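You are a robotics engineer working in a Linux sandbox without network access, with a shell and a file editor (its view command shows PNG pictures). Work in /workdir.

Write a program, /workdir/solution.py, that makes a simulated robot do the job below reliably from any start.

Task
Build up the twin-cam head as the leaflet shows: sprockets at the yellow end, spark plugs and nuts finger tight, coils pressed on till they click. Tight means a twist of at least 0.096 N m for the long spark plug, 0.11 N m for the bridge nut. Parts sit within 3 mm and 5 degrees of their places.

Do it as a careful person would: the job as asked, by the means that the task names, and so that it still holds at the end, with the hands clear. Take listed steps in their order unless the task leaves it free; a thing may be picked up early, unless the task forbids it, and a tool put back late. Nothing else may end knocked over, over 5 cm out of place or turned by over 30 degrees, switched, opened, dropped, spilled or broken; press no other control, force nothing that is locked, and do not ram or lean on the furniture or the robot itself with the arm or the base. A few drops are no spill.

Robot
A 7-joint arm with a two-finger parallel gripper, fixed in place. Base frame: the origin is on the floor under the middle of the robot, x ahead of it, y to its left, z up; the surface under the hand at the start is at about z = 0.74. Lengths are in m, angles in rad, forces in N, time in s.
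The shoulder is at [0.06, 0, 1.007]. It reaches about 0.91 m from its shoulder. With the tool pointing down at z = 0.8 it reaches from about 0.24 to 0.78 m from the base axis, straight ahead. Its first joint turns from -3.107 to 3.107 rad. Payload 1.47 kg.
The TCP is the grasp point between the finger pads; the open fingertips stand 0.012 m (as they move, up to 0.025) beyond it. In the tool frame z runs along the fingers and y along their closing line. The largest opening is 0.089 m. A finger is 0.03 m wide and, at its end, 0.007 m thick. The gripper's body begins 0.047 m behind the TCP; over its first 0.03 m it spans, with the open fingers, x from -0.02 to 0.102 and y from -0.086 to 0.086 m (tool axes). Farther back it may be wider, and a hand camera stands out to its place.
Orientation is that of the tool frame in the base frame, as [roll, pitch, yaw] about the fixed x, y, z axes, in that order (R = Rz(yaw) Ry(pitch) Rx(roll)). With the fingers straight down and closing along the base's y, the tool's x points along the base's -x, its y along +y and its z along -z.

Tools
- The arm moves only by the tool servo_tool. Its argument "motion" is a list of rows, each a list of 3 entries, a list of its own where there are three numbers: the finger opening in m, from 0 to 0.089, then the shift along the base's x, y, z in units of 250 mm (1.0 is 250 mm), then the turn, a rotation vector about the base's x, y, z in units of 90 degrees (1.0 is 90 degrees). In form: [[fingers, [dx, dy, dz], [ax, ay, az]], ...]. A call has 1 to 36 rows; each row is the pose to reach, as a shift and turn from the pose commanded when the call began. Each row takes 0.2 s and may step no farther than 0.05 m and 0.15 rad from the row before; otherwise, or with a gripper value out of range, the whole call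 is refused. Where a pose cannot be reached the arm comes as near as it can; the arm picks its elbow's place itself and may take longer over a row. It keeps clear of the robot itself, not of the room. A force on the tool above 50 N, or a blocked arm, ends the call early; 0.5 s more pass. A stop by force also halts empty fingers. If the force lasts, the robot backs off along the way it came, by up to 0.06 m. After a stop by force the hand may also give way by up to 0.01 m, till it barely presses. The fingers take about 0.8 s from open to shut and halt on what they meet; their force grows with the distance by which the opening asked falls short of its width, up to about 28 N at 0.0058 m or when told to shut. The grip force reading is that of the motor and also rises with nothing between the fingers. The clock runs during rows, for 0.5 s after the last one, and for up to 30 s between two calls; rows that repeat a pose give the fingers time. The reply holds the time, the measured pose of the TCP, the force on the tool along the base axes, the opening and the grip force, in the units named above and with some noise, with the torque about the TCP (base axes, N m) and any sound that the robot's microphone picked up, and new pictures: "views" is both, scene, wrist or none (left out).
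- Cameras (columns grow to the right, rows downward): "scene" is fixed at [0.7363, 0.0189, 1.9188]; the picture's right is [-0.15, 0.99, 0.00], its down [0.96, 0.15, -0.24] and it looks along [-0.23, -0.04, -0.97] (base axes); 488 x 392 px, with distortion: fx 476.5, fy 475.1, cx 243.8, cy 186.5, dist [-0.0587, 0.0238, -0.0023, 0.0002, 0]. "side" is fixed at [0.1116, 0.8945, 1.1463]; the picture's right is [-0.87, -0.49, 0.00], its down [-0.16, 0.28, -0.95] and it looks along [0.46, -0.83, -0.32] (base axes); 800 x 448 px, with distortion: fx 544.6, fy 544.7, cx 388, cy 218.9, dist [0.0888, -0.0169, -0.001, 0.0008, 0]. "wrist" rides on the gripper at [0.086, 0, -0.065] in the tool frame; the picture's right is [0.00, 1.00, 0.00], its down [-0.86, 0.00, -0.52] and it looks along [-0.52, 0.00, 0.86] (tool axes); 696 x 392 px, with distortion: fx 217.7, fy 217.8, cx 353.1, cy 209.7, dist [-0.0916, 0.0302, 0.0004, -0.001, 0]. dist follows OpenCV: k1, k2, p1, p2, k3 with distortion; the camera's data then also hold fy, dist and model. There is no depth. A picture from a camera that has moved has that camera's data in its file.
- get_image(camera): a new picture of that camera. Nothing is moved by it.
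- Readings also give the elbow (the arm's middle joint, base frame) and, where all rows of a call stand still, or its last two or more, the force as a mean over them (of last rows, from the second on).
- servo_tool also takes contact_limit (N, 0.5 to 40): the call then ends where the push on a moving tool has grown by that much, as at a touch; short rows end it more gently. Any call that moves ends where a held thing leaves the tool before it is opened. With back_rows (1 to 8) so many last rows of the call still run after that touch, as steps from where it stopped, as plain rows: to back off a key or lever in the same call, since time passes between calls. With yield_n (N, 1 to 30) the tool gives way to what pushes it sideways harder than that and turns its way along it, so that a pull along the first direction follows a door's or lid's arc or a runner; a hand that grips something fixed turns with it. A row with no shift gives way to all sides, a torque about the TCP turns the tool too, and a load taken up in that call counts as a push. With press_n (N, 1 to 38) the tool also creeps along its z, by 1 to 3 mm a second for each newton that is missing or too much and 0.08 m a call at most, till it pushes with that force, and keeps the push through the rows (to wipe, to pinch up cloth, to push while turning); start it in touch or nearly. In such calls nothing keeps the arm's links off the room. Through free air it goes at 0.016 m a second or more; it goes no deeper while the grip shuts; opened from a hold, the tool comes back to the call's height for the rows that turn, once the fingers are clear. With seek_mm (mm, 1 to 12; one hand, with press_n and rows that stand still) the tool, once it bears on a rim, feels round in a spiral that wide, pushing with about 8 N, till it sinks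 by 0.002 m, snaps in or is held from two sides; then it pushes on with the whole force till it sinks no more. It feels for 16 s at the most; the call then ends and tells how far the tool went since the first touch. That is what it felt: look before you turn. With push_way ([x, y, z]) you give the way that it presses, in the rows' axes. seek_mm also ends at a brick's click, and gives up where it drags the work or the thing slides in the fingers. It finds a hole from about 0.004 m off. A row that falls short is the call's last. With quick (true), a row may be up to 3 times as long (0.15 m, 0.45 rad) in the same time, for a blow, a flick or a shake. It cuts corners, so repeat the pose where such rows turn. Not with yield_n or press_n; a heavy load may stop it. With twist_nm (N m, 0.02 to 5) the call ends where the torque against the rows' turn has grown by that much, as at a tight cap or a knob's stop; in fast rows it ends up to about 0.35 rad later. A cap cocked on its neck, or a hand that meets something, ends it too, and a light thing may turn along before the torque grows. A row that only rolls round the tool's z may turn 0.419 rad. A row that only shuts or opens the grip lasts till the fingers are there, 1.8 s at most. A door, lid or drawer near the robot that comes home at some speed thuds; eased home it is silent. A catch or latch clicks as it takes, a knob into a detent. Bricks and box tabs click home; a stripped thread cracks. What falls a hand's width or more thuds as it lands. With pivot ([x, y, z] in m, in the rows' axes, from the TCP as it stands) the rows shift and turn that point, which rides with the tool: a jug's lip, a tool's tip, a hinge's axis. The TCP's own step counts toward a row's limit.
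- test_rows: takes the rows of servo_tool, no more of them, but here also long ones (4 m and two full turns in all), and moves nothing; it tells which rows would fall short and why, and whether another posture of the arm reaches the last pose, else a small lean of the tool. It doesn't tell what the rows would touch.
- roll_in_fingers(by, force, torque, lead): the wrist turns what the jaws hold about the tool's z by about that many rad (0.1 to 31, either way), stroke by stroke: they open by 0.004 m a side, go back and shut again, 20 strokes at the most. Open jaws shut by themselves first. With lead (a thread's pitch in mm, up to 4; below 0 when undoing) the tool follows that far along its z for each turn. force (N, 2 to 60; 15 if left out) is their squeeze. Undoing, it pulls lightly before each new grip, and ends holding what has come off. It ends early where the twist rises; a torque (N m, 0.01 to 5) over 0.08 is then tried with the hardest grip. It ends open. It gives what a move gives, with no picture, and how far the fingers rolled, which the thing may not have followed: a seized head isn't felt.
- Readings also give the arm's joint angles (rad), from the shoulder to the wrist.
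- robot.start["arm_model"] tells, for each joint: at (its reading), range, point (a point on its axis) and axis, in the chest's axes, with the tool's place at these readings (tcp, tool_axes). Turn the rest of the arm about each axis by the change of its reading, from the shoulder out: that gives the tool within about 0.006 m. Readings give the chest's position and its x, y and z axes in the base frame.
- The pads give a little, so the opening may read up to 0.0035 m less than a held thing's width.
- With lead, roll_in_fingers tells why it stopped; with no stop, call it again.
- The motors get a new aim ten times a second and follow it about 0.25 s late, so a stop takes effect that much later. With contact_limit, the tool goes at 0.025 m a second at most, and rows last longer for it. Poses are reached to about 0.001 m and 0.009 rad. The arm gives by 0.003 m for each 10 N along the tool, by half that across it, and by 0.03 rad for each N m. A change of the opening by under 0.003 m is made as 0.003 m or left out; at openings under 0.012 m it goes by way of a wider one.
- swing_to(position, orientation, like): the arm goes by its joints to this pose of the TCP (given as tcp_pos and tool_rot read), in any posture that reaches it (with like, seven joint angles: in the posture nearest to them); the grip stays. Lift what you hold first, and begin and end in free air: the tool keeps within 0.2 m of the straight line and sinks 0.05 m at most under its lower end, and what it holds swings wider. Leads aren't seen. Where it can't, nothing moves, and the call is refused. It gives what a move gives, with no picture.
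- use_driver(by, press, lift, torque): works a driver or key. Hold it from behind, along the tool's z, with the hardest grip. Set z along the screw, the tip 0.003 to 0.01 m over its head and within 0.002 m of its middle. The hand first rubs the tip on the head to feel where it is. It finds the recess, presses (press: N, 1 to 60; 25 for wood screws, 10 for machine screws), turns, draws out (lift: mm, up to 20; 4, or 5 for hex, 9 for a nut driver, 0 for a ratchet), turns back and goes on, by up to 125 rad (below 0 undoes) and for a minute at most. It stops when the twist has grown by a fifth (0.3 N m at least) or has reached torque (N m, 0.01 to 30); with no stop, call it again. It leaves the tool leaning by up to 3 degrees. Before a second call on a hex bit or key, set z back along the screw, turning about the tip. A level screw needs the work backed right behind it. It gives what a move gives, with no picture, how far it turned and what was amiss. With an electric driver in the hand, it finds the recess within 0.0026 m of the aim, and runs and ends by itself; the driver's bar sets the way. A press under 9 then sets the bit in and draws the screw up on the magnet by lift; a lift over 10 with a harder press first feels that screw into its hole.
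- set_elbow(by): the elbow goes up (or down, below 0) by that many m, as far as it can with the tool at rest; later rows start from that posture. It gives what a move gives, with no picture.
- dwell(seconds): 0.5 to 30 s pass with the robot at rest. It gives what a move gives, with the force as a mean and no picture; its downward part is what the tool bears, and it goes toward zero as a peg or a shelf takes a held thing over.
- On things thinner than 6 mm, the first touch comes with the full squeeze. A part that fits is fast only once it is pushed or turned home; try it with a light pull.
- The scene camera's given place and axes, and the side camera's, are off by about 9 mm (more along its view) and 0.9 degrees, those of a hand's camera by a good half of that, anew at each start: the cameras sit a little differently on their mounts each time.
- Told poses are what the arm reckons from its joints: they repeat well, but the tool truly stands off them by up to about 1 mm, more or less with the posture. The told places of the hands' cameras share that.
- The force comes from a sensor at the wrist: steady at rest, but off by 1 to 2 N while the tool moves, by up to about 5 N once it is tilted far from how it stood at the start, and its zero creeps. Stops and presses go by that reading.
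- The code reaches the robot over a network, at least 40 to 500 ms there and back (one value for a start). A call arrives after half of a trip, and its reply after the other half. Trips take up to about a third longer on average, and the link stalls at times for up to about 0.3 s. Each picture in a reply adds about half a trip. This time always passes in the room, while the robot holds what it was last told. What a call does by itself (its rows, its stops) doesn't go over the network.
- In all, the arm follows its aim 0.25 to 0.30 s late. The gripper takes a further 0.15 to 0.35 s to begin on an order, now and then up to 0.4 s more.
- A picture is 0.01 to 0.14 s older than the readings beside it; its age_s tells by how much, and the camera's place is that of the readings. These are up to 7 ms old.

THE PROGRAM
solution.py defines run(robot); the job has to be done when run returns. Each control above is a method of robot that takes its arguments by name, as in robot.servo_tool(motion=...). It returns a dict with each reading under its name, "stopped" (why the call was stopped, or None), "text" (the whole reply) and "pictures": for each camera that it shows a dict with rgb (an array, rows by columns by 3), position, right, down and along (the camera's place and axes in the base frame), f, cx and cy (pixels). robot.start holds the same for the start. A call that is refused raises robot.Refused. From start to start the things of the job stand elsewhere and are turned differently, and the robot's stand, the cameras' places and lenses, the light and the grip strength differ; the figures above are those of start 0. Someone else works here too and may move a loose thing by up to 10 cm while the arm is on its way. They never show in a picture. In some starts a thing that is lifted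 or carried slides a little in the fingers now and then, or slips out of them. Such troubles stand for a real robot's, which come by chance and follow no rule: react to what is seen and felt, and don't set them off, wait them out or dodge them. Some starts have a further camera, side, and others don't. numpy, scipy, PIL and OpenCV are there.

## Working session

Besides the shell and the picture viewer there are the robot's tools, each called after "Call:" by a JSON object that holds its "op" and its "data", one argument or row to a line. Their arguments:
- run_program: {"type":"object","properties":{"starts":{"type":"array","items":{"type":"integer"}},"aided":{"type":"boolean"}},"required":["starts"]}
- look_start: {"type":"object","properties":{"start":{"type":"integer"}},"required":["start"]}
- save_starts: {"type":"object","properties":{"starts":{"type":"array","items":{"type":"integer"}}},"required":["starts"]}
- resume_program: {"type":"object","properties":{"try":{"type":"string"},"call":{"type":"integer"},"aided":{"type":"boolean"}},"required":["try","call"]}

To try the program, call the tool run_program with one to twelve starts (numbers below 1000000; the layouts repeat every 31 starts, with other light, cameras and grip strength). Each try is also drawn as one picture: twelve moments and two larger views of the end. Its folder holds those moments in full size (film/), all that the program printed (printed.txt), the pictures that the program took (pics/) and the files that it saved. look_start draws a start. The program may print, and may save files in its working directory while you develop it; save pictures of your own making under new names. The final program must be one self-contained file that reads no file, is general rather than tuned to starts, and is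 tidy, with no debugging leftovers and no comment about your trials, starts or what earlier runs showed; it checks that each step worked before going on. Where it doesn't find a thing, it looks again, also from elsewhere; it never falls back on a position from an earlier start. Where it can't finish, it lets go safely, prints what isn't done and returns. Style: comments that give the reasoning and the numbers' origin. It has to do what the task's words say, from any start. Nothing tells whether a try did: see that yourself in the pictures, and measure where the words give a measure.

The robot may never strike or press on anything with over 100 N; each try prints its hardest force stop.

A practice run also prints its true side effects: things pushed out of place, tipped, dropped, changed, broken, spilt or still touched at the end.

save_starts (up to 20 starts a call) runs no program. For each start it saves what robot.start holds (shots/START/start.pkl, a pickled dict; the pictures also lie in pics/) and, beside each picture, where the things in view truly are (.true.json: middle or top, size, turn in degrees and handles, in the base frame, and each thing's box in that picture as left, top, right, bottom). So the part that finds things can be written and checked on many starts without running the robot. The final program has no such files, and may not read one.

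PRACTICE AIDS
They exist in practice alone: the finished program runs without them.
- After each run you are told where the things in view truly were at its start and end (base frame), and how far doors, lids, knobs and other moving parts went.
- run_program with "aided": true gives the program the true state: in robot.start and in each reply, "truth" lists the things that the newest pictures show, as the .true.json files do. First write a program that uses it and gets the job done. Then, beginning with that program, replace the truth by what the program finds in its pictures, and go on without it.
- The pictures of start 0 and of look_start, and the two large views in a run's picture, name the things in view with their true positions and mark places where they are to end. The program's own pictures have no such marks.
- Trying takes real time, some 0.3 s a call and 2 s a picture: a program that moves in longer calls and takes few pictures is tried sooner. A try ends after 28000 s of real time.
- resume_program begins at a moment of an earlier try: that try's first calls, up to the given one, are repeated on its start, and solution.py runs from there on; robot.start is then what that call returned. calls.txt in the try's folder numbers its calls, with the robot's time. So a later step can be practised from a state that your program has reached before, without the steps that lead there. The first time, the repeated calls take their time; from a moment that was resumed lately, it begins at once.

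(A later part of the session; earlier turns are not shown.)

```bash
cd /workdir && cat src/b_models.py src/d_arm.py
```

```text
# ---------------------------------------------------------------- models of the things

COLOURS = ("light", "blue", "yellow", "rosy", "green", "wood", "brass", "red", "grey", "dark")


def edge(points, tangents, normals, colour, rising, radius=0.0):
    """Rows of point, tangent, normal, limb radius, colour and whether that rises (1) or falls (-1) along the normal.

    With 0, any change of that colour or of brightness will do."""
    rows = np.zeros((len(points), 12))
    rows[:, :3], rows[:, 3:6], rows[:, 6:9] = points * MM, tangents, normals
    rows[:, 9:] = radius * MM, COLOURS.index(colour), rising
    return rows


def ring(centre, radius, colour, rising, count=24, flare=0):
    """A level circle; flare tips its normals up or down, for the rim of an end face that may be seen from the side."""
    t = np.arange(count) * 2 * np.pi / count
    out = np.c_[np.cos(t), np.sin(t), 0 * t]
    return edge(centre + radius * out, np.cross(Z, out), out + flare * Z, colour, rising)


def hoop(centre, axis, radius, toward, colour, rising, angles):
    """Points round a cylinder, where one material follows another along its axis."""
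    t = np.array(angles)[:, None] * DEG
    out = np.cos(t) * toward + np.sin(t) * np.cross(axis, toward)
    return edge(centre + radius * out, np.cross(axis, out), axis, colour, rising)


def line(a, b, normal, colour, rising, count):
    return edge(np.linspace(a, b, count), unit(np.subtract(b, a)), normal, colour, rising)


def rectangle(x, y, z, colour, rising, count):
    """The four sides of a level face, short of its corners."""
    return np.vstack([line((x[0] + 2, at, z), (x[1] - 2, at, z), out, colour, rising, count) for at, out in zip(y, (-Y, Y))]
                     + [line((at, y[0] + 2, z), (at, y[1] - 2, z), out, colour, rising, count) for at, out in zip(x, (-X, X))])


def limbs(a, b, radius, colour, rising, count):
    """The two outlines of a cylinder; where they lie on it depends on the view."""
    return np.vstack([edge(np.linspace(a, b, count), unit(np.subtract(b, a)), 0, colour, rising, r)
                      for r in (radius, -radius)])


def patch(x, y):
    axes = [np.linspace(*span, int(abs(span[1] - span[0]) / 1.5) + 2) for span in (x, y)]
    return np.stack(np.meshgrid(*axes), -1).reshape(-1, 2) * MM


def disc(outer, inner=0, x=0, y=0):
    points = patch((-outer, outer), (-outer, outer))
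    r = norm(points, axis=1) / MM
    return points[(r >= inner) & (r <= outer)] + (x * MM, y * MM)


def border(x, y, start=3, width=6):
    """A band round a rectangle."""
    points = patch(np.add(x, (-start - width, start + width)), np.add(y, (-start - width, start + width)))
    outside = np.abs(points / MM - (np.mean(x), np.mean(y))) - (np.ptp(x) / 2, np.ptp(y) / 2)
    return points[outside.max(1) >= start]


@dataclass(eq=False)
class Kind:
    """How a part looks while it lies one way up, or, with stances, after a fall.

    pattern: (colour, mm over its support, weight, patches) as seen from above; a good match scores near 1.
    rest, stance: the origin's height over the support, and the orientation at yaw 0.
    turns: yaws (degrees) that look different from each other.
    loose: how far the pose may be from a match, as x, y, z (mm) and roll, pitch, yaw (degrees) in level axes.
    stances: the orientations in which it can come to rest."""
    name: str
    solids: list
    pattern: list
    rest: float = 0
    stance: np.ndarray = field(default_factory=pose)
    turns: int = 360
    edges: np.ndarray = None
    loose: tuple = (5, 5, 0.4, 0, 0, 0)
    least: float = 0.45
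    count: int = 1
    part: "Kind" = None
    stances: tuple = ()

    def __post_init__(self):
        self.part = self.part or self

    @cached_property
    def hull(self):
        return skin(self.solids, 0.006)


ON_ITS_SIDE, UPSIDE_DOWN = turn(Y, np.pi / 2), turn(X, np.pi)


def both(*values):
    return [s * v for v in values for s in (-1, 1)]


# The head's frame lies in the middle of its deck: x toward the yellow end, y toward the exhaust side.
DECK = 80
BORES = list(product(both(22, 58), both(45)))
WELLS = [(x, 0) for x in both(40)]
STUDS = list(product(both(92), both(68.5)))
DRAINS = list(product(both(73.5), both(19)))
HEAD = Kind(
    "head", rest=DECK, turns=180, loose=(5, 5, 0.4, 0, 0, 3), least=0.5,
    solids=[box((-103, 103), (-83, 83), (-DECK, 0))] + placed(shift(z=-40), [shaft(17, (-124, -100))])
    + [box((s * 83, s * 101), (-80, 80), (0, 27)) for s in (-1, 1)]
    + [box((-101, 101), (s * 73, s * 81), (0, 3)) for s in (-1, 1)]
    + [post(4, (27, 60), *at) for at in STUDS] + [post(14, (0, 4), *at) for at in WELLS],
    pattern=[("grey", DECK, 0.6, [patch((-98, 98), (-76, 76))]),
             ("grey", DECK, -0.3, [border((-103, 103), (-83, 83), 8)]),
             ("light", DECK, 0.8, [disc(20, 16, *at) for at in BORES] + [disc(13, 9, *at) for at in WELLS]),
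             ("light", DECK, -0.8, [disc(13.5, 9, *at) for at in BORES] + [disc(6, 0, *at) for at in WELLS] * 4)],
    edges=np.vstack([ring((*at, 0), 14.4, "light", 1) for at in BORES]
                    + [ring((*at, 0), 4.5, "light", 1, 12) for at in DRAINS]
                    + [ring((*at, 4), 7.15, "light", 1, 16) for at in WELLS]))

TAPPET = Kind(
    "tappet", rest=13, turns=0, count=8, solids=[post(14, (-13, 13))],
    pattern=[("grey", 26, 1.1, [disc(12)]), ("grey", 26, -1.6, [disc(22, 17)])],
    edges=np.vstack([ring((0, 0, 13), 13.9, "grey", -1, 32), ring((0, 0, 13), 11.7, "light", 1, 32)]))

NUT = Kind(
    "nut", rest=6, turns=0, count=4, least=0.3, solids=[post(9, (-6, -5)), post(7.2, (-5, 6))],
    pattern=[("brass", 6, 1.2, [disc(7)]), ("brass", 6, -2.0, [disc(19, 13)])],
    edges=np.vstack([ring((0, 0, 6), 4, "yellow", 1), ring((0, 0, -5.2), 9, "yellow", -1)]))

PLUG = Kind(
    "spark plug", rest=48, turns=0, count=2, least=0.3, loose=(5, 5, 0.4, 0.7, 0.7, 0),
    solids=[post(7, (-41, -24)), post(9.4, (-24, -3)), post(5.5, (-3, 33)), post(3, (33, 41))],
    pattern=[(colour, h, weight, [points]) for h in (50, 62, 74) for colour, weight, points in
             (("grey", 0.3, disc(4)), ("grey", -0.35, disc(18, 12)), ("blue", 0.15, disc(4)), ("blue", -0.15, disc(18, 12)))],
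    edges=np.vstack([limbs((0, 0, 1), (0, 0, 31), 5.5, "blue", -1, 16), limbs((0, 0, 35), (0, 0, 40), 3, "blue", 0, 4),
                     ring((0, 0, 41), 3, "blue", 0, 12)]))

BRIDGE = Kind(
    "bridge", rest=11, turns=180, count=2, loose=(5, 5, 0.4, 0, 0, 3),
    solids=[box((-80, 80), (-9, 9), (-11, 11)), box((-50, 50), (-3, 3), (11, 14))],
    pattern=[("grey", 22, 0.9, [patch((-78, 78), (-6, 6))]), ("grey", 22, -0.8, [patch((-80, 80), (s * 14, s * 19)) for s in (-1, 1)]),
             ("grey", 22, -0.2, [patch((s * 84, s * 90), (-7, 7)) for s in (-1, 1)]),
             ("light", 22, 0.25, [patch((s * 52, s * 61), (-5, 5)) for s in (-1, 1)]),
             ("light", 22, -0.25, [disc(3, 0, x) for x in both(68.5)])],
    edges=np.vstack([ring((x, 0, 11), 4.5, "light", 1) for x in both(68.5)]
                    + [line((-76, 9 * s, 11), (76, 9 * s, 11), s * Y, "grey", -1, 20) for s in (-1, 1)]
                    + [line((80 * s, -6, 11), (80 * s, 6, 11), s * X, "grey", -1, 5) for s in (-1, 1)]))

# A camshaft's frame lies between the middle lobes, x toward the sprocket, the lobes' noses level.
SPROCKET = 35.5             # radius
LOBES = both(22, 58)
NECKS = [(-78, -67), (-49, -31), (-13, 13), (31, 49), (67, 76)]
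LOBE_CIRCLES = [(x, y * np.sign(x), radius) for x in LOBES for y, radius in ((0, 15), (15.7, 6.3))]


def lobe_rims(x):
    """The rims of a lobe's two faces: base circle, nose, and the flanks, which touch both at 56 degrees from the nose."""
    angles = np.r_[np.linspace(-56, 56, 5), [56] * 5, np.linspace(56, 304, 12), [304] * 5] * DEG
    nose = np.r_[[1] * 5, np.linspace(1, 0, 7)[1:-1], [0] * 12, np.linspace(0, 1, 7)[1:-1]][:, None]
    out = np.sign(x) * np.c_[0 * angles, np.cos(angles), np.sin(angles)]
    points = x * X + (15 - 8.7 * nose) * out + 15.7 * nose * np.sign(x) * Y
    return np.vstack([edge(points + 6.1 * s * X, np.cross(X, out), out + s * X, "light", 0) for s in (-1, 1)])


def camshaft(name, has_phaser):
    solids = [shaft(9.2, (-105, 112)), shaft(12, (-105, -80)), shaft(16, (78, 106)), shaft(SPROCKET, (112, 118)),
              shaft(27, (118, 135)) if has_phaser else shaft(6, (118, 124)), shaft(6, (118, 141 if has_phaser else 124))]
    solids += [placed(shift(x, y), [shaft(radius, (-6.1, 6.1))])[0] for x, y, radius in LOBE_CIRCLES]
    solids += [placed(shift(x, 7.8 * np.sign(x)), [shaft(10.6, (-6.1, 6.1))])[0] for x in LOBES]
    pattern = [("grey", 42, 0.55, [patch((-100, 105), (-6, 6))]), ("grey", 38, -0.5, [patch((-100, 75), (s * 24, s * 29)) for s in (-1, 1)]),
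               ("light", 50, 0.45, [patch((x - 5, x + 5), (-7, 7)) for x in LOBES + both(92)]),
               ("light", 46, -0.45, [patch((a + 2, b - 2), (-6, 6)) for a, b in NECKS]),
               ("dark", 42, 0.3, [patch((112, 118), (-30, 30))]),
               ("brass", 50, 0.15 if has_phaser else -0.3, [patch((122, 134), (-20, 20))])]
    edges = [limbs((a, 0, 0), (b, 0, 0), 9.2, "light", 1, (b - a) // 3) for a, b in NECKS]
    edges += [hoop((x + 6.1 * s, 0, 0), s * X, 14.9, Z, "light", -1, range(-24, 25, 12)) for x in LOBES for s in (-1, 1)]
    return Kind(name, solids, pattern, rest=36, edges=np.vstack(edges), loose=(5, 5, 10, 0, 6, 3))


CAMSHAFTS = INLET, EXHAUST = camshaft("inlet camshaft", True), camshaft("exhaust camshaft", False)

# A coil's frame lies at its middle, z toward its head, x toward the connector.
ROUND = range(0, 360, 15)
COIL = Kind(
    "coil", rest=16, count=2, loose=(6, 6, 8, 0, 10, 3), stance=ON_ITS_SIDE @ turn(Z, np.pi),
    solids=[post(10.75, (-47, -2)), post(11.2, (-2, 25)), box((-16, 16), (-13, 13), (26, 46)),
            box((-13, 13), (-16, 16), (26, 46)), box((16, 27), (-8, 8), (29, 43))],
    pattern=[("red", 16, 0.75, [patch((-44, -5), (-7, 7))]), ("red", 16, -0.6, [border((-47, -2), (-11, 11))]),
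             ("grey", 18, 0.3, [patch((1, 44), (-8, 8))]), ("wood", 18, -0.2, [patch((1, 44), (-8, 8))])],
    edges=np.vstack([limbs((0, 0, -45), (0, 0, -5), 10.75, "rosy", -1, 16), limbs((0, 0, 1), (0, 0, 22), 11.2, "light", 1, 7),
                     hoop((0, 0, -2), Z, 11, X, "rosy", -1, ROUND), hoop((0, 0, -47), -Z, 10.5, X, "rosy", -1, ROUND)]))
STANDING_COIL = replace(
    COIL, rest=59, stance=pose(), turns=0, loose=(5, 5, 5, 2, 2, 0), least=0.5,
    edges=np.vstack([COIL.edges, rectangle((-12, 12), (-12, 12), 47, "light", 0, 8), rectangle((16, 27), (-8, 8), 43, "light", 0, 5)]),
    pattern=[("grey", 104, 0.5, [disc(13)]), ("grey", 104, -0.4, [disc(36, 29)]), ("red", 24, 1.0, [disc(9)]),
             ("red", 24, -1.0, [disc(40, 30)])])

LYING_PLUG = replace(
    PLUG, rest=8, stance=ON_ITS_SIDE, turns=360, least=0.45,
    pattern=[("grey", 10, 0.8, [patch((-38, 34), (-3.5, 3.5))]), ("grey", 10, -0.8, [patch((-40, 40), (s * 13, s * 18)) for s in (-1, 1)]),
             ("light", 10, 0.3, [patch((0, 28), (-3, 3))]), ("light", 10, -0.3, [patch((-39, -26), (-4, 4))])])
LOOKS = {INLET: [INLET], EXHAUST: [EXHAUST], BRIDGE: [BRIDGE], COIL: [COIL, STANDING_COIL], PLUG: [PLUG, LYING_PLUG],
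         TAPPET: [TAPPET], NUT: [NUT]}


def fallen(part, stances, yaws, edges):
    """After a fall a thing may lie any way up and on any background, so all its edges count."""
    return replace(part, edges=np.vstack(edges), loose=(6, 6, 6, 10 * (part is not COIL), 10, 10),
                   stances=tuple(turn(Z, yaw * DEG) @ stance for stance in stances
                                 for yaw in (yaws if abs(stance[2, 2]) < 0.5 or part.turns else (0,))))


FACES = [turn(X, k * np.pi / 2) for k in range(4)]
FALLEN = {kind.part: kind for kind in [
    fallen(TAPPET, [pose(), ON_ITS_SIDE], range(0, 180, 30),
           [ring((0, 0, 13 * s), 13.9, "grey", 0, 32, s) for s in (-1, 1)] + [ring((0, 0, 13 * s), 11.9, "light", 1) for s in (-1, 1)]
           + [limbs((0, 0, -11), (0, 0, 11), 14, "grey", 0, 10)]),
    fallen(NUT, [pose(), UPSIDE_DOWN, ON_ITS_SIDE], range(0, 360, 30),
           [ring((0, 0, 6 * s), 4, "yellow", 1, 16) for s in (-1, 1)] + [limbs((0, 0, -3), (0, 0, 5), 6.9, "yellow", -1, 6),
            ring((0, 0, -5.5), 8.8, "yellow", -1, flare=-1), ring((0, 0, 6), 6.9, "yellow", -1, 16, 1)]),
    fallen(PLUG, [ON_ITS_SIDE], (0, 180),
           [limbs((0, 0, 0), (0, 0, 30), 5.5, "grey", 0, 12), limbs((0, 0, -39), (0, 0, -26), 7, "light", 1, 8),
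            limbs((0, 0, -23), (0, 0, -18), 9.4, "grey", 0, 3), limbs((0, 0, 35), (0, 0, 40), 3, "grey", 0, 3),
            hoop((0, 0, -41), -Z, 6.5, X, "light", 1, ROUND), hoop((0, 0, -24), Z, 7.5, X, "light", 1, ROUND)]),
    fallen(BRIDGE, FACES[:3], (0, 180),
           [ring((x, 0, z), 4.5, "light", 1) for x in both(68.5) for z in both(11)]
           + [line((-76, y, 11), (76, y, 11), (0, y, 11), "grey", 0, 20) for y in both(9)]
           + [line((a, y, -11), (b, y, -11), (0, y, -11), "grey", 0, (b - a) // 6) for y in both(9) for a, b in ((-78, -59), (-31, 31), (59, 78))]
           + [line((x, -6, -11), (x, 6, -11), X, "grey", 0, 4) for x in both(33, 57, 80)]
           + [line((x, -6, 11), (x, 6, 11), X, "grey", 0, 4) for x in both(80)]
           + [line((x, y, -8), (x, y, 8), X, "grey", 0, 4) for x in both(80) for y in both(9)]
           + [line((-48, y, 14), (48, y, 14), Y, "light", 0, 12) for y in both(3)]),
    fallen(COIL, [COIL.stance], (0, 180), [COIL.edges])]
    + [fallen(cam, [turn(X, roll * DEG) for roll in range(0, 360, 45)], (0, 180),
              [limbs((a, 0, 0), (b, 0, 0), 9.2, "light", 1, (b - a) // 5) for a, b in NECKS]
              + [limbs((x - 5, y, 0), (x + 5, y, 0), radius, "grey", 0, 5) for x, y, radius in LOBE_CIRCLES]
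              + [lobe_rims(x) for x in LOBES])
       for cam in CAMSHAFTS]}

# What merely stands in the way.
TRAY = Kind("tray", [box((-121, 121), (-61, 61), (0, 16))], turns=180,
            pattern=[("wood", 14, 1, [patch((-118, 118), (-58, 58))]), ("wood", 14, -0.8, [border((-120, 120), (-60, 60))])])
CRADLE = Kind("cradle", [box((-105, 105), (-85, 85), (0, 10))] + [box((s * 83, s * 102), (-72, 72), (0, 43)) for s in (-1, 1)],
              turns=180, least=0.35,
              pattern=[("green", 10, -1, [patch((-102, 102), (-82, 82))]), ("wood", 10, -0.8, [border((-105, 105), (-85, 85))]),
                       ("wood", 10, 0.6, [patch((-102, 102), (-82, 82))]),
                       ("wood", 43, 0.4, [patch((s * 85, s * 100), (-68, 68)) for s in (-1, 1)])])
RACK = Kind("rack", [box((-126, 0), (-29, 29), (0, 24)), box((0, 126), (-29, 29), (0, 12))] + [post(5, (12, 42), x) for x in (31, 95)],
            pattern=[("wood", 24, 0.5, [patch((-124, -2), (-26, 26))]), ("wood", 12, 0.5, [patch((2, 124), (-26, 26))]),
                     ("wood", 18, -0.8, [border((-126, 126), (-29, 29), 5)])]
            + [("grey", h, 0.15, [disc(4, 0, x) for x in (-96, -36)]) for h in (50, 62, 74)])      # the plugs in it
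# An A3 sheet on a stand that leans back by 25 degrees; its frame lies in the middle of its lower edge, x behind it.
# Its foot is drawn out over the mat that it hides, or its drawings would be taken for things that lie there.
LEAFLET = Kind("leaflet", placed(turn(Y, 25 * DEG), [box((-3, 6), (-213, 213), (0, 305))]) + [box((0, 400), (-213, 213), (0, 8))],
               pattern=[("grey", h, weight / 3, [patch(np.add(x, 0.466 * h), y) for y in ys]) for h in (10, 60, 120)
                        for weight, x, ys in ((1, (2, 8), [(-205, 205)]), (-0.6, (0, 8), [(-235, -215), (215, 235)]))]
               + [("grey", 4, -0.6, [patch((-14, -4), (-205, 205))])])


@dataclass(eq=False)
class Seat:
    """A place on the head. turns are the yaws that the thing may go on at; entry is how far (mm) it sinks
    from the first touch it can make; release is by how many mm the fingers open to leave it."""
    part: Kind
    pose: np.ndarray
    turns: tuple
    entry: float
    release: float


# In the leaflet's order. Heights over the deck follow from the sizes: the plug as it stands on its thread,
# the nut on the stud's tip, the coil as it hangs loose on the plug.
PLUG_SLIDE = 32             # mm of plain ceramic along which a plug may slide in the fingers, unseen
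SEATS = ([Seat(PLUG, shift(*at, 33), ROUND, 38 + PLUG_SLIDE, 8) for at in WELLS]
         + [Seat(TAPPET, shift(*at, -1), ROUND, 14, 7) for at in BORES]
         + [Seat(INLET, shift(0, -45, 27), (0,), 14, 8), Seat(EXHAUST, shift(0, 45, 27), (0,), 14, 8)]
         + [Seat(BRIDGE, shift(x, 0, 38.5) @ turn(Z, np.pi / 2), (0, 180), 33, 6) for x in both(92)]
         + [Seat(NUT, shift(*at, 63.2), ROUND, 3, 8) for at in STUDS]
         + [Seat(COIL, shift(*at, 74.5) @ turn(Z, -np.pi / 2), ROUND, 42, 12) for at in WELLS])
PITCH = 1.25                # mm, of both threads
# The twist to stop at (N m: half as much again as is asked, to allow for the sensor), and the thread's length in turns.
THREADS = {PLUG: (0.15, 4), NUT: (0.17, 6)}


@dataclass(eq=False)
class Thing:
    kind: Kind
    pose: np.ndarray
    seat: Seat = None           # once it is on the head
    share: float = 0.0          # of its edges that matched when it was last examined
    rolled: float = 0.0         # rad that it has been screwed down
    refusals: int = 0           # how often no way was found to take it
    is_squared: bool = False    # a coil that has been turned true on its plug
    has_clicked: bool = False
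    tried: list = field(default_factory=list)       # poses that it has been gripped or put down at

    @property
    def part(self):
        return self.kind.part

    @property
    def solids(self):
        return placed(self.pose, self.kind.solids)

    def overlaps(self, other):
        """Two matches are of one thing if the main body of one reaches 3 mm into the other."""
        body = skin(self.solids[:1], 0.01)
        return distance(np.vstack([body, body.mean(0), self.pose[:3, 3]]), other.solids).min() < -0.003

    @property
    def axis(self):
        return self.pose[:3, 0 if self.part in (INLET, EXHAUST, BRIDGE) else 2]

    @property
    def stands(self):
        return abs(self.axis[2]) > 0.75

    @property
    def level(self):
        """Its frame, turned so that z points about up and, where it lies, x along it."""
        if self.part is BRIDGE:
            return max((self.pose @ R for R in FACES + [ON_ITS_SIDE, inv(ON_ITS_SIDE)]), key=lambda T: T[2, 2])
        if self.stands:
            return self.pose @ turn(X, np.pi * (self.axis[2] < 0))
        T, side = self.pose.copy(), unit(np.cross(Z, self.axis))
        T[:3, :3] = np.c_[self.axis, side, np.cross(self.axis, side)]
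        return T


# ---------------------------------------------------------------- the arm

SHOULDER = np.array([0.06, 0.0, 1.007])
UPPER_ARM, FOREARM, REACH = 0.298, 0.351, 0.91      # lengths are from the robot's arm model
WRIST_BEHIND, WRIST_BESIDE = 0.247, 0.076           # from the TCP and the tool's axis
EASY_TWIST, FULL_TWIST = 152, 173                   # degrees; near the last joint's end at 175 the elbow swings out
CAMERA = pose((0.0865, 0, -0.065), Y * -31.1 * DEG) @ turn(Z, np.pi / 2)      # in the tool frame


def outward(T):
    return unit((T[:3, 3] - SHOULDER) * (1, 1, 0))


def bearing(T):
    return np.arctan2(T[1, 3] - SHOULDER[1], T[0, 3] - SHOULDER[0])


def twist(T):
    """About the last joint's angle: 0 with the camera on the side away from the robot."""
    ahead = unit(np.cross(T[:3, 2], np.cross(Z, outward(T))))
    return np.arctan2(-T[:3, 1] @ ahead, T[:3, 0] @ ahead)


def wrist(T):
    """From the shoulder to the wrist joint."""
    return T[:3, 3] - SHOULDER - WRIST_BEHIND * T[:3, 2] + WRIST_BESIDE * unit(np.cross(np.cross(Z, outward(T)), T[:3, 2]))


def overreach(T):
    """1 if the pose is too far out, -1 if the elbow would fold back toward the post behind the robot, else 0."""
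    x, y, z = apply(inv(T), SHOULDER)       # at full stretch the wrist joint lies on the shoulder's side of the hand
    if np.hypot(z + WRIST_BEHIND, np.hypot(x, y) - WRIST_BESIDE) > UPPER_ARM + FOREARM - 0.011:
        return 1
    span = wrist(T)
    return -int(span @ outward(T) < 0.1 + 0.5 * max(span[2], 0) or span[0] < 0.02)


def posture(T):
    """Joint angles with the elbow straight above the line from shoulder to wrist (law of cosines)."""
    span, out = wrist(T), outward(T)
    length, slope = norm(span), np.arctan2(span @ out, span[2])
    at_shoulder, at_wrist = (np.arccos(np.clip((a * a + length ** 2 - b * b) / (2 * a * length), -1, 1))
                             for a, b in ((UPPER_ARM, FOREARM), (FOREARM, UPPER_ARM)))
    second, fourth = slope - at_shoulder - 0.177, at_shoulder + at_wrist + 0.4      # both links are cranked
    sixth = np.arctan2(T[:3, 2] @ out, T[2, 2]) % (2 * np.pi) - second - fourth
    return [float(q) for q in (np.arctan2(span[1], span[0]), second, 0, fourth, 0, sixth, twist(T))]


def arm_points(T):
    """Points along the underside of the wrist joint and the forearm, which come low when the hand leans outward."""
    second = posture(T)[1] + 0.177
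    elbow = UPPER_ARM * (np.sin(second) * outward(T) + np.cos(second) * Z)
    beside = np.cross(Z, outward(T))
    return np.vstack([SHOULDER + np.linspace(wrist(T), elbow, 8) + offset
                      for offset in (-0.055 * Z, 0.07 * beside - 0.03 * Z, -0.07 * beside - 0.03 * Z)])


def in_reach(T, most_twist=EASY_TWIST):
    """A sideways lean uses up some of the last joint's range.

    To bend the wrist far backward, the arm winds its other joints up to their ends."""
    sideways = np.arcsin(abs(T[:3, 2] @ np.cross(Z, outward(T))))
    return overreach(T) == 0 and abs(twist(T)) + sideways < most_twist * DEG and posture(T)[5] > -0.4


def is_approachable(T, most_twist):
    return all(in_reach(near, most_twist) for near in (T, raised(T, 40), T @ shift(z=-60)))


def within_reach(T):
    """The pose, drawn in or out no more than the reach asks."""
    for _ in range(60):
        if not overreach(T):
            break
        T = pose(-0.005 * overreach(T) * outward(T)) @ T
    return T


def climb(T, height):
    """Waypoints from T up to a height, as straight as the reach allows."""
    path = [T]
    while path[-1][2, 3] < height - 1e-6:
        path.append(within_reach(raised(path[-1], min(40, (height - path[-1][2, 3]) / MM))))
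    return path


def about_base(angle):
    return pose(SHOULDER) @ turn(Z, angle) @ pose(-SHOULDER)


def untwisted(T):
    """The pose with the first and the last joint at 0."""
    return about_base(-bearing(T)) @ T @ turn(Z, -twist(T))


def blend(A, B, share, first_joint):
    """A pose between A and B as the joints pass it, which is never across the last joint's end."""
    return (about_base(first_joint) @ between(untwisted(A), untwisted(B), share)
            @ turn(Z, twist(A) + share * (twist(B) - twist(A))))


def arc(A, B):
    """Waypoints from A to B, round the base."""
    steps = apart(A, B) / 0.035, abs(twist(B) - twist(A)) / 0.25, norm(spin(untwisted(A), untwisted(B))) / 0.12
    return [blend(A, B, s, bearing(A) + s * (bearing(B) - bearing(A))) for s in np.linspace(0, 1, int(max(steps)) + 2)[1:]]


class Arm:
    """The robot's controls, with poses as matrices. Rows are steps from the measured pose, which takes out sag."""

    def __init__(self, robot):
        self.robot, self.eye = robot, Eye()
        self.opening = OPEN         # as asked for
        self.holding = False
        self.heard = ""
        self.note(robot.start)

    def note(self, reply):
        self.reply, self.gap = reply, reply["finger_gap"]
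        self.tool = pose(reply["tcp_pos"], Rotation.from_euler("xyz", reply["tool_rot"]).as_rotvec())
        self.heard += "".join(line for line in reply["text"].splitlines() if line.startswith("heard"))
        if self.holding and (self.gap < 0.004 or "left the tool" in reply["text"]):
            self.holding = False
            raise Trouble("it slipped out of the fingers")
        return reply["stopped"]

    def call(self, control, **arguments):
        """Returns why the call was stopped, if it was."""
        try:
            return self.note(getattr(self.robot, control)(**arguments))
        except self.robot.Refused as refusal:
            raise Short(str(refusal)) from None

    def send(self, poses, origin, openings=None, **options):
        openings = openings or [self.opening] * len(poses)
        rows = [[float(opening), ((T[:3, 3] - origin[:3, 3]) / 0.25).tolist(), (spin(origin, T) / (np.pi / 2)).tolist()]
                for opening, T in zip(openings, poses)]
        self.opening = openings[-1]
        return self.call("servo_tool", motion=rows, **options)

    def stay(self, rows=1, **options):
        return self.send([self.tool] * rows, self.tool, **options)

    def rows_along(self, waypoints, speed):
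        poses = [self.tool]
        for target in waypoints:
            start = poses[-1]
            count = int(max(apart(start, target) / (0.2 * speed), norm(spin(start, target)) / 0.13)) + 1
            poses += [between(start, target, i / count) for i in range(1, count + 1)]
        return poses

    def move(self, *waypoints, speed=0.2, look=False):
        """Goes through free air; anything that ends it early is trouble. May return a picture from the end."""
        poses = self.rows_along(waypoints, speed) + [waypoints[-1]]
        for i in range(0, len(poses) - 1, 22):
            views = "wrist" if look and i + 23 >= len(poses) else "none"
            stopped = self.send(poses[i + 1:i + 23], poses[i], views=views)
            if stopped:
                raise Trouble(stopped)
            if "out of reach" in self.reply["text"]:
                raise Short("the arm fell short")
        return self.view() if look else None

    def rise(self, height):
        """Goes up. A wrist that has wandered to a joint's end does not follow rows, and is unwound by a swing."""
        path = climb(self.tool, height)
        if len(path) > 1:
            try:
                self.move(*path[1:])
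            except Short:
                self.swing(path[-1])

    def back_off(self):
        """Draws the fingers back along themselves, and then up."""
        clear = within_reach(self.tool @ shift(z=-30))
        with suppress(Short):
            self.move(*climb(clear, self.tool[2, 3] + 0.07), speed=0.12)

    def settle(self, target):
        """Goes to the pose and takes out what the arm misses it by."""
        for _ in range(3):
            if apart(self.tool, target) < 0.0003 and norm(spin(self.tool, target)) < 0.004:
                break
            self.move(target, speed=0.08)

    def feel(self, *waypoints, force=5):
        """Creeps along the waypoints; tells whether it touched something on the way.

        Steel meeting steel gives a blow of about 2 N for each mm/s."""
        poses = self.rows_along(waypoints, 0.018)
        return bool(self.send(poses[:0:-(1 + len(poses) // 36)][::-1], self.tool, contact_limit=force))

    def swing(self, target):
        """Goes by the joints, into the upright elbow posture: a long run of rows lets the elbow wander."""
        where = dict(position=target[:3, 3].tolist(), orientation=Rotation.from_matrix(target[:3, :3]).as_euler("xyz").tolist())
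        for wish in (dict(like=posture(target)), {}):
            with suppress(Short):
                stopped = self.call("swing_to", **where, **wish)
                if stopped:
                    raise Trouble(stopped)
                return
        self.move(*arc(self.tool, target))

    def open(self, opening):
        self.holding = False
        if abs(opening - self.opening) > 1e-6:
            self.opening = opening
            self.stay()

    def shut(self):
        self.open(0.0)
        self.holding = self.gap > 0.004

    def view(self):
        return View(self.reply["pictures"]["wrist"], self.tool, self.gap, self.eye)

    def look(self):
        self.stay(views="wrist")
        return self.view()
```

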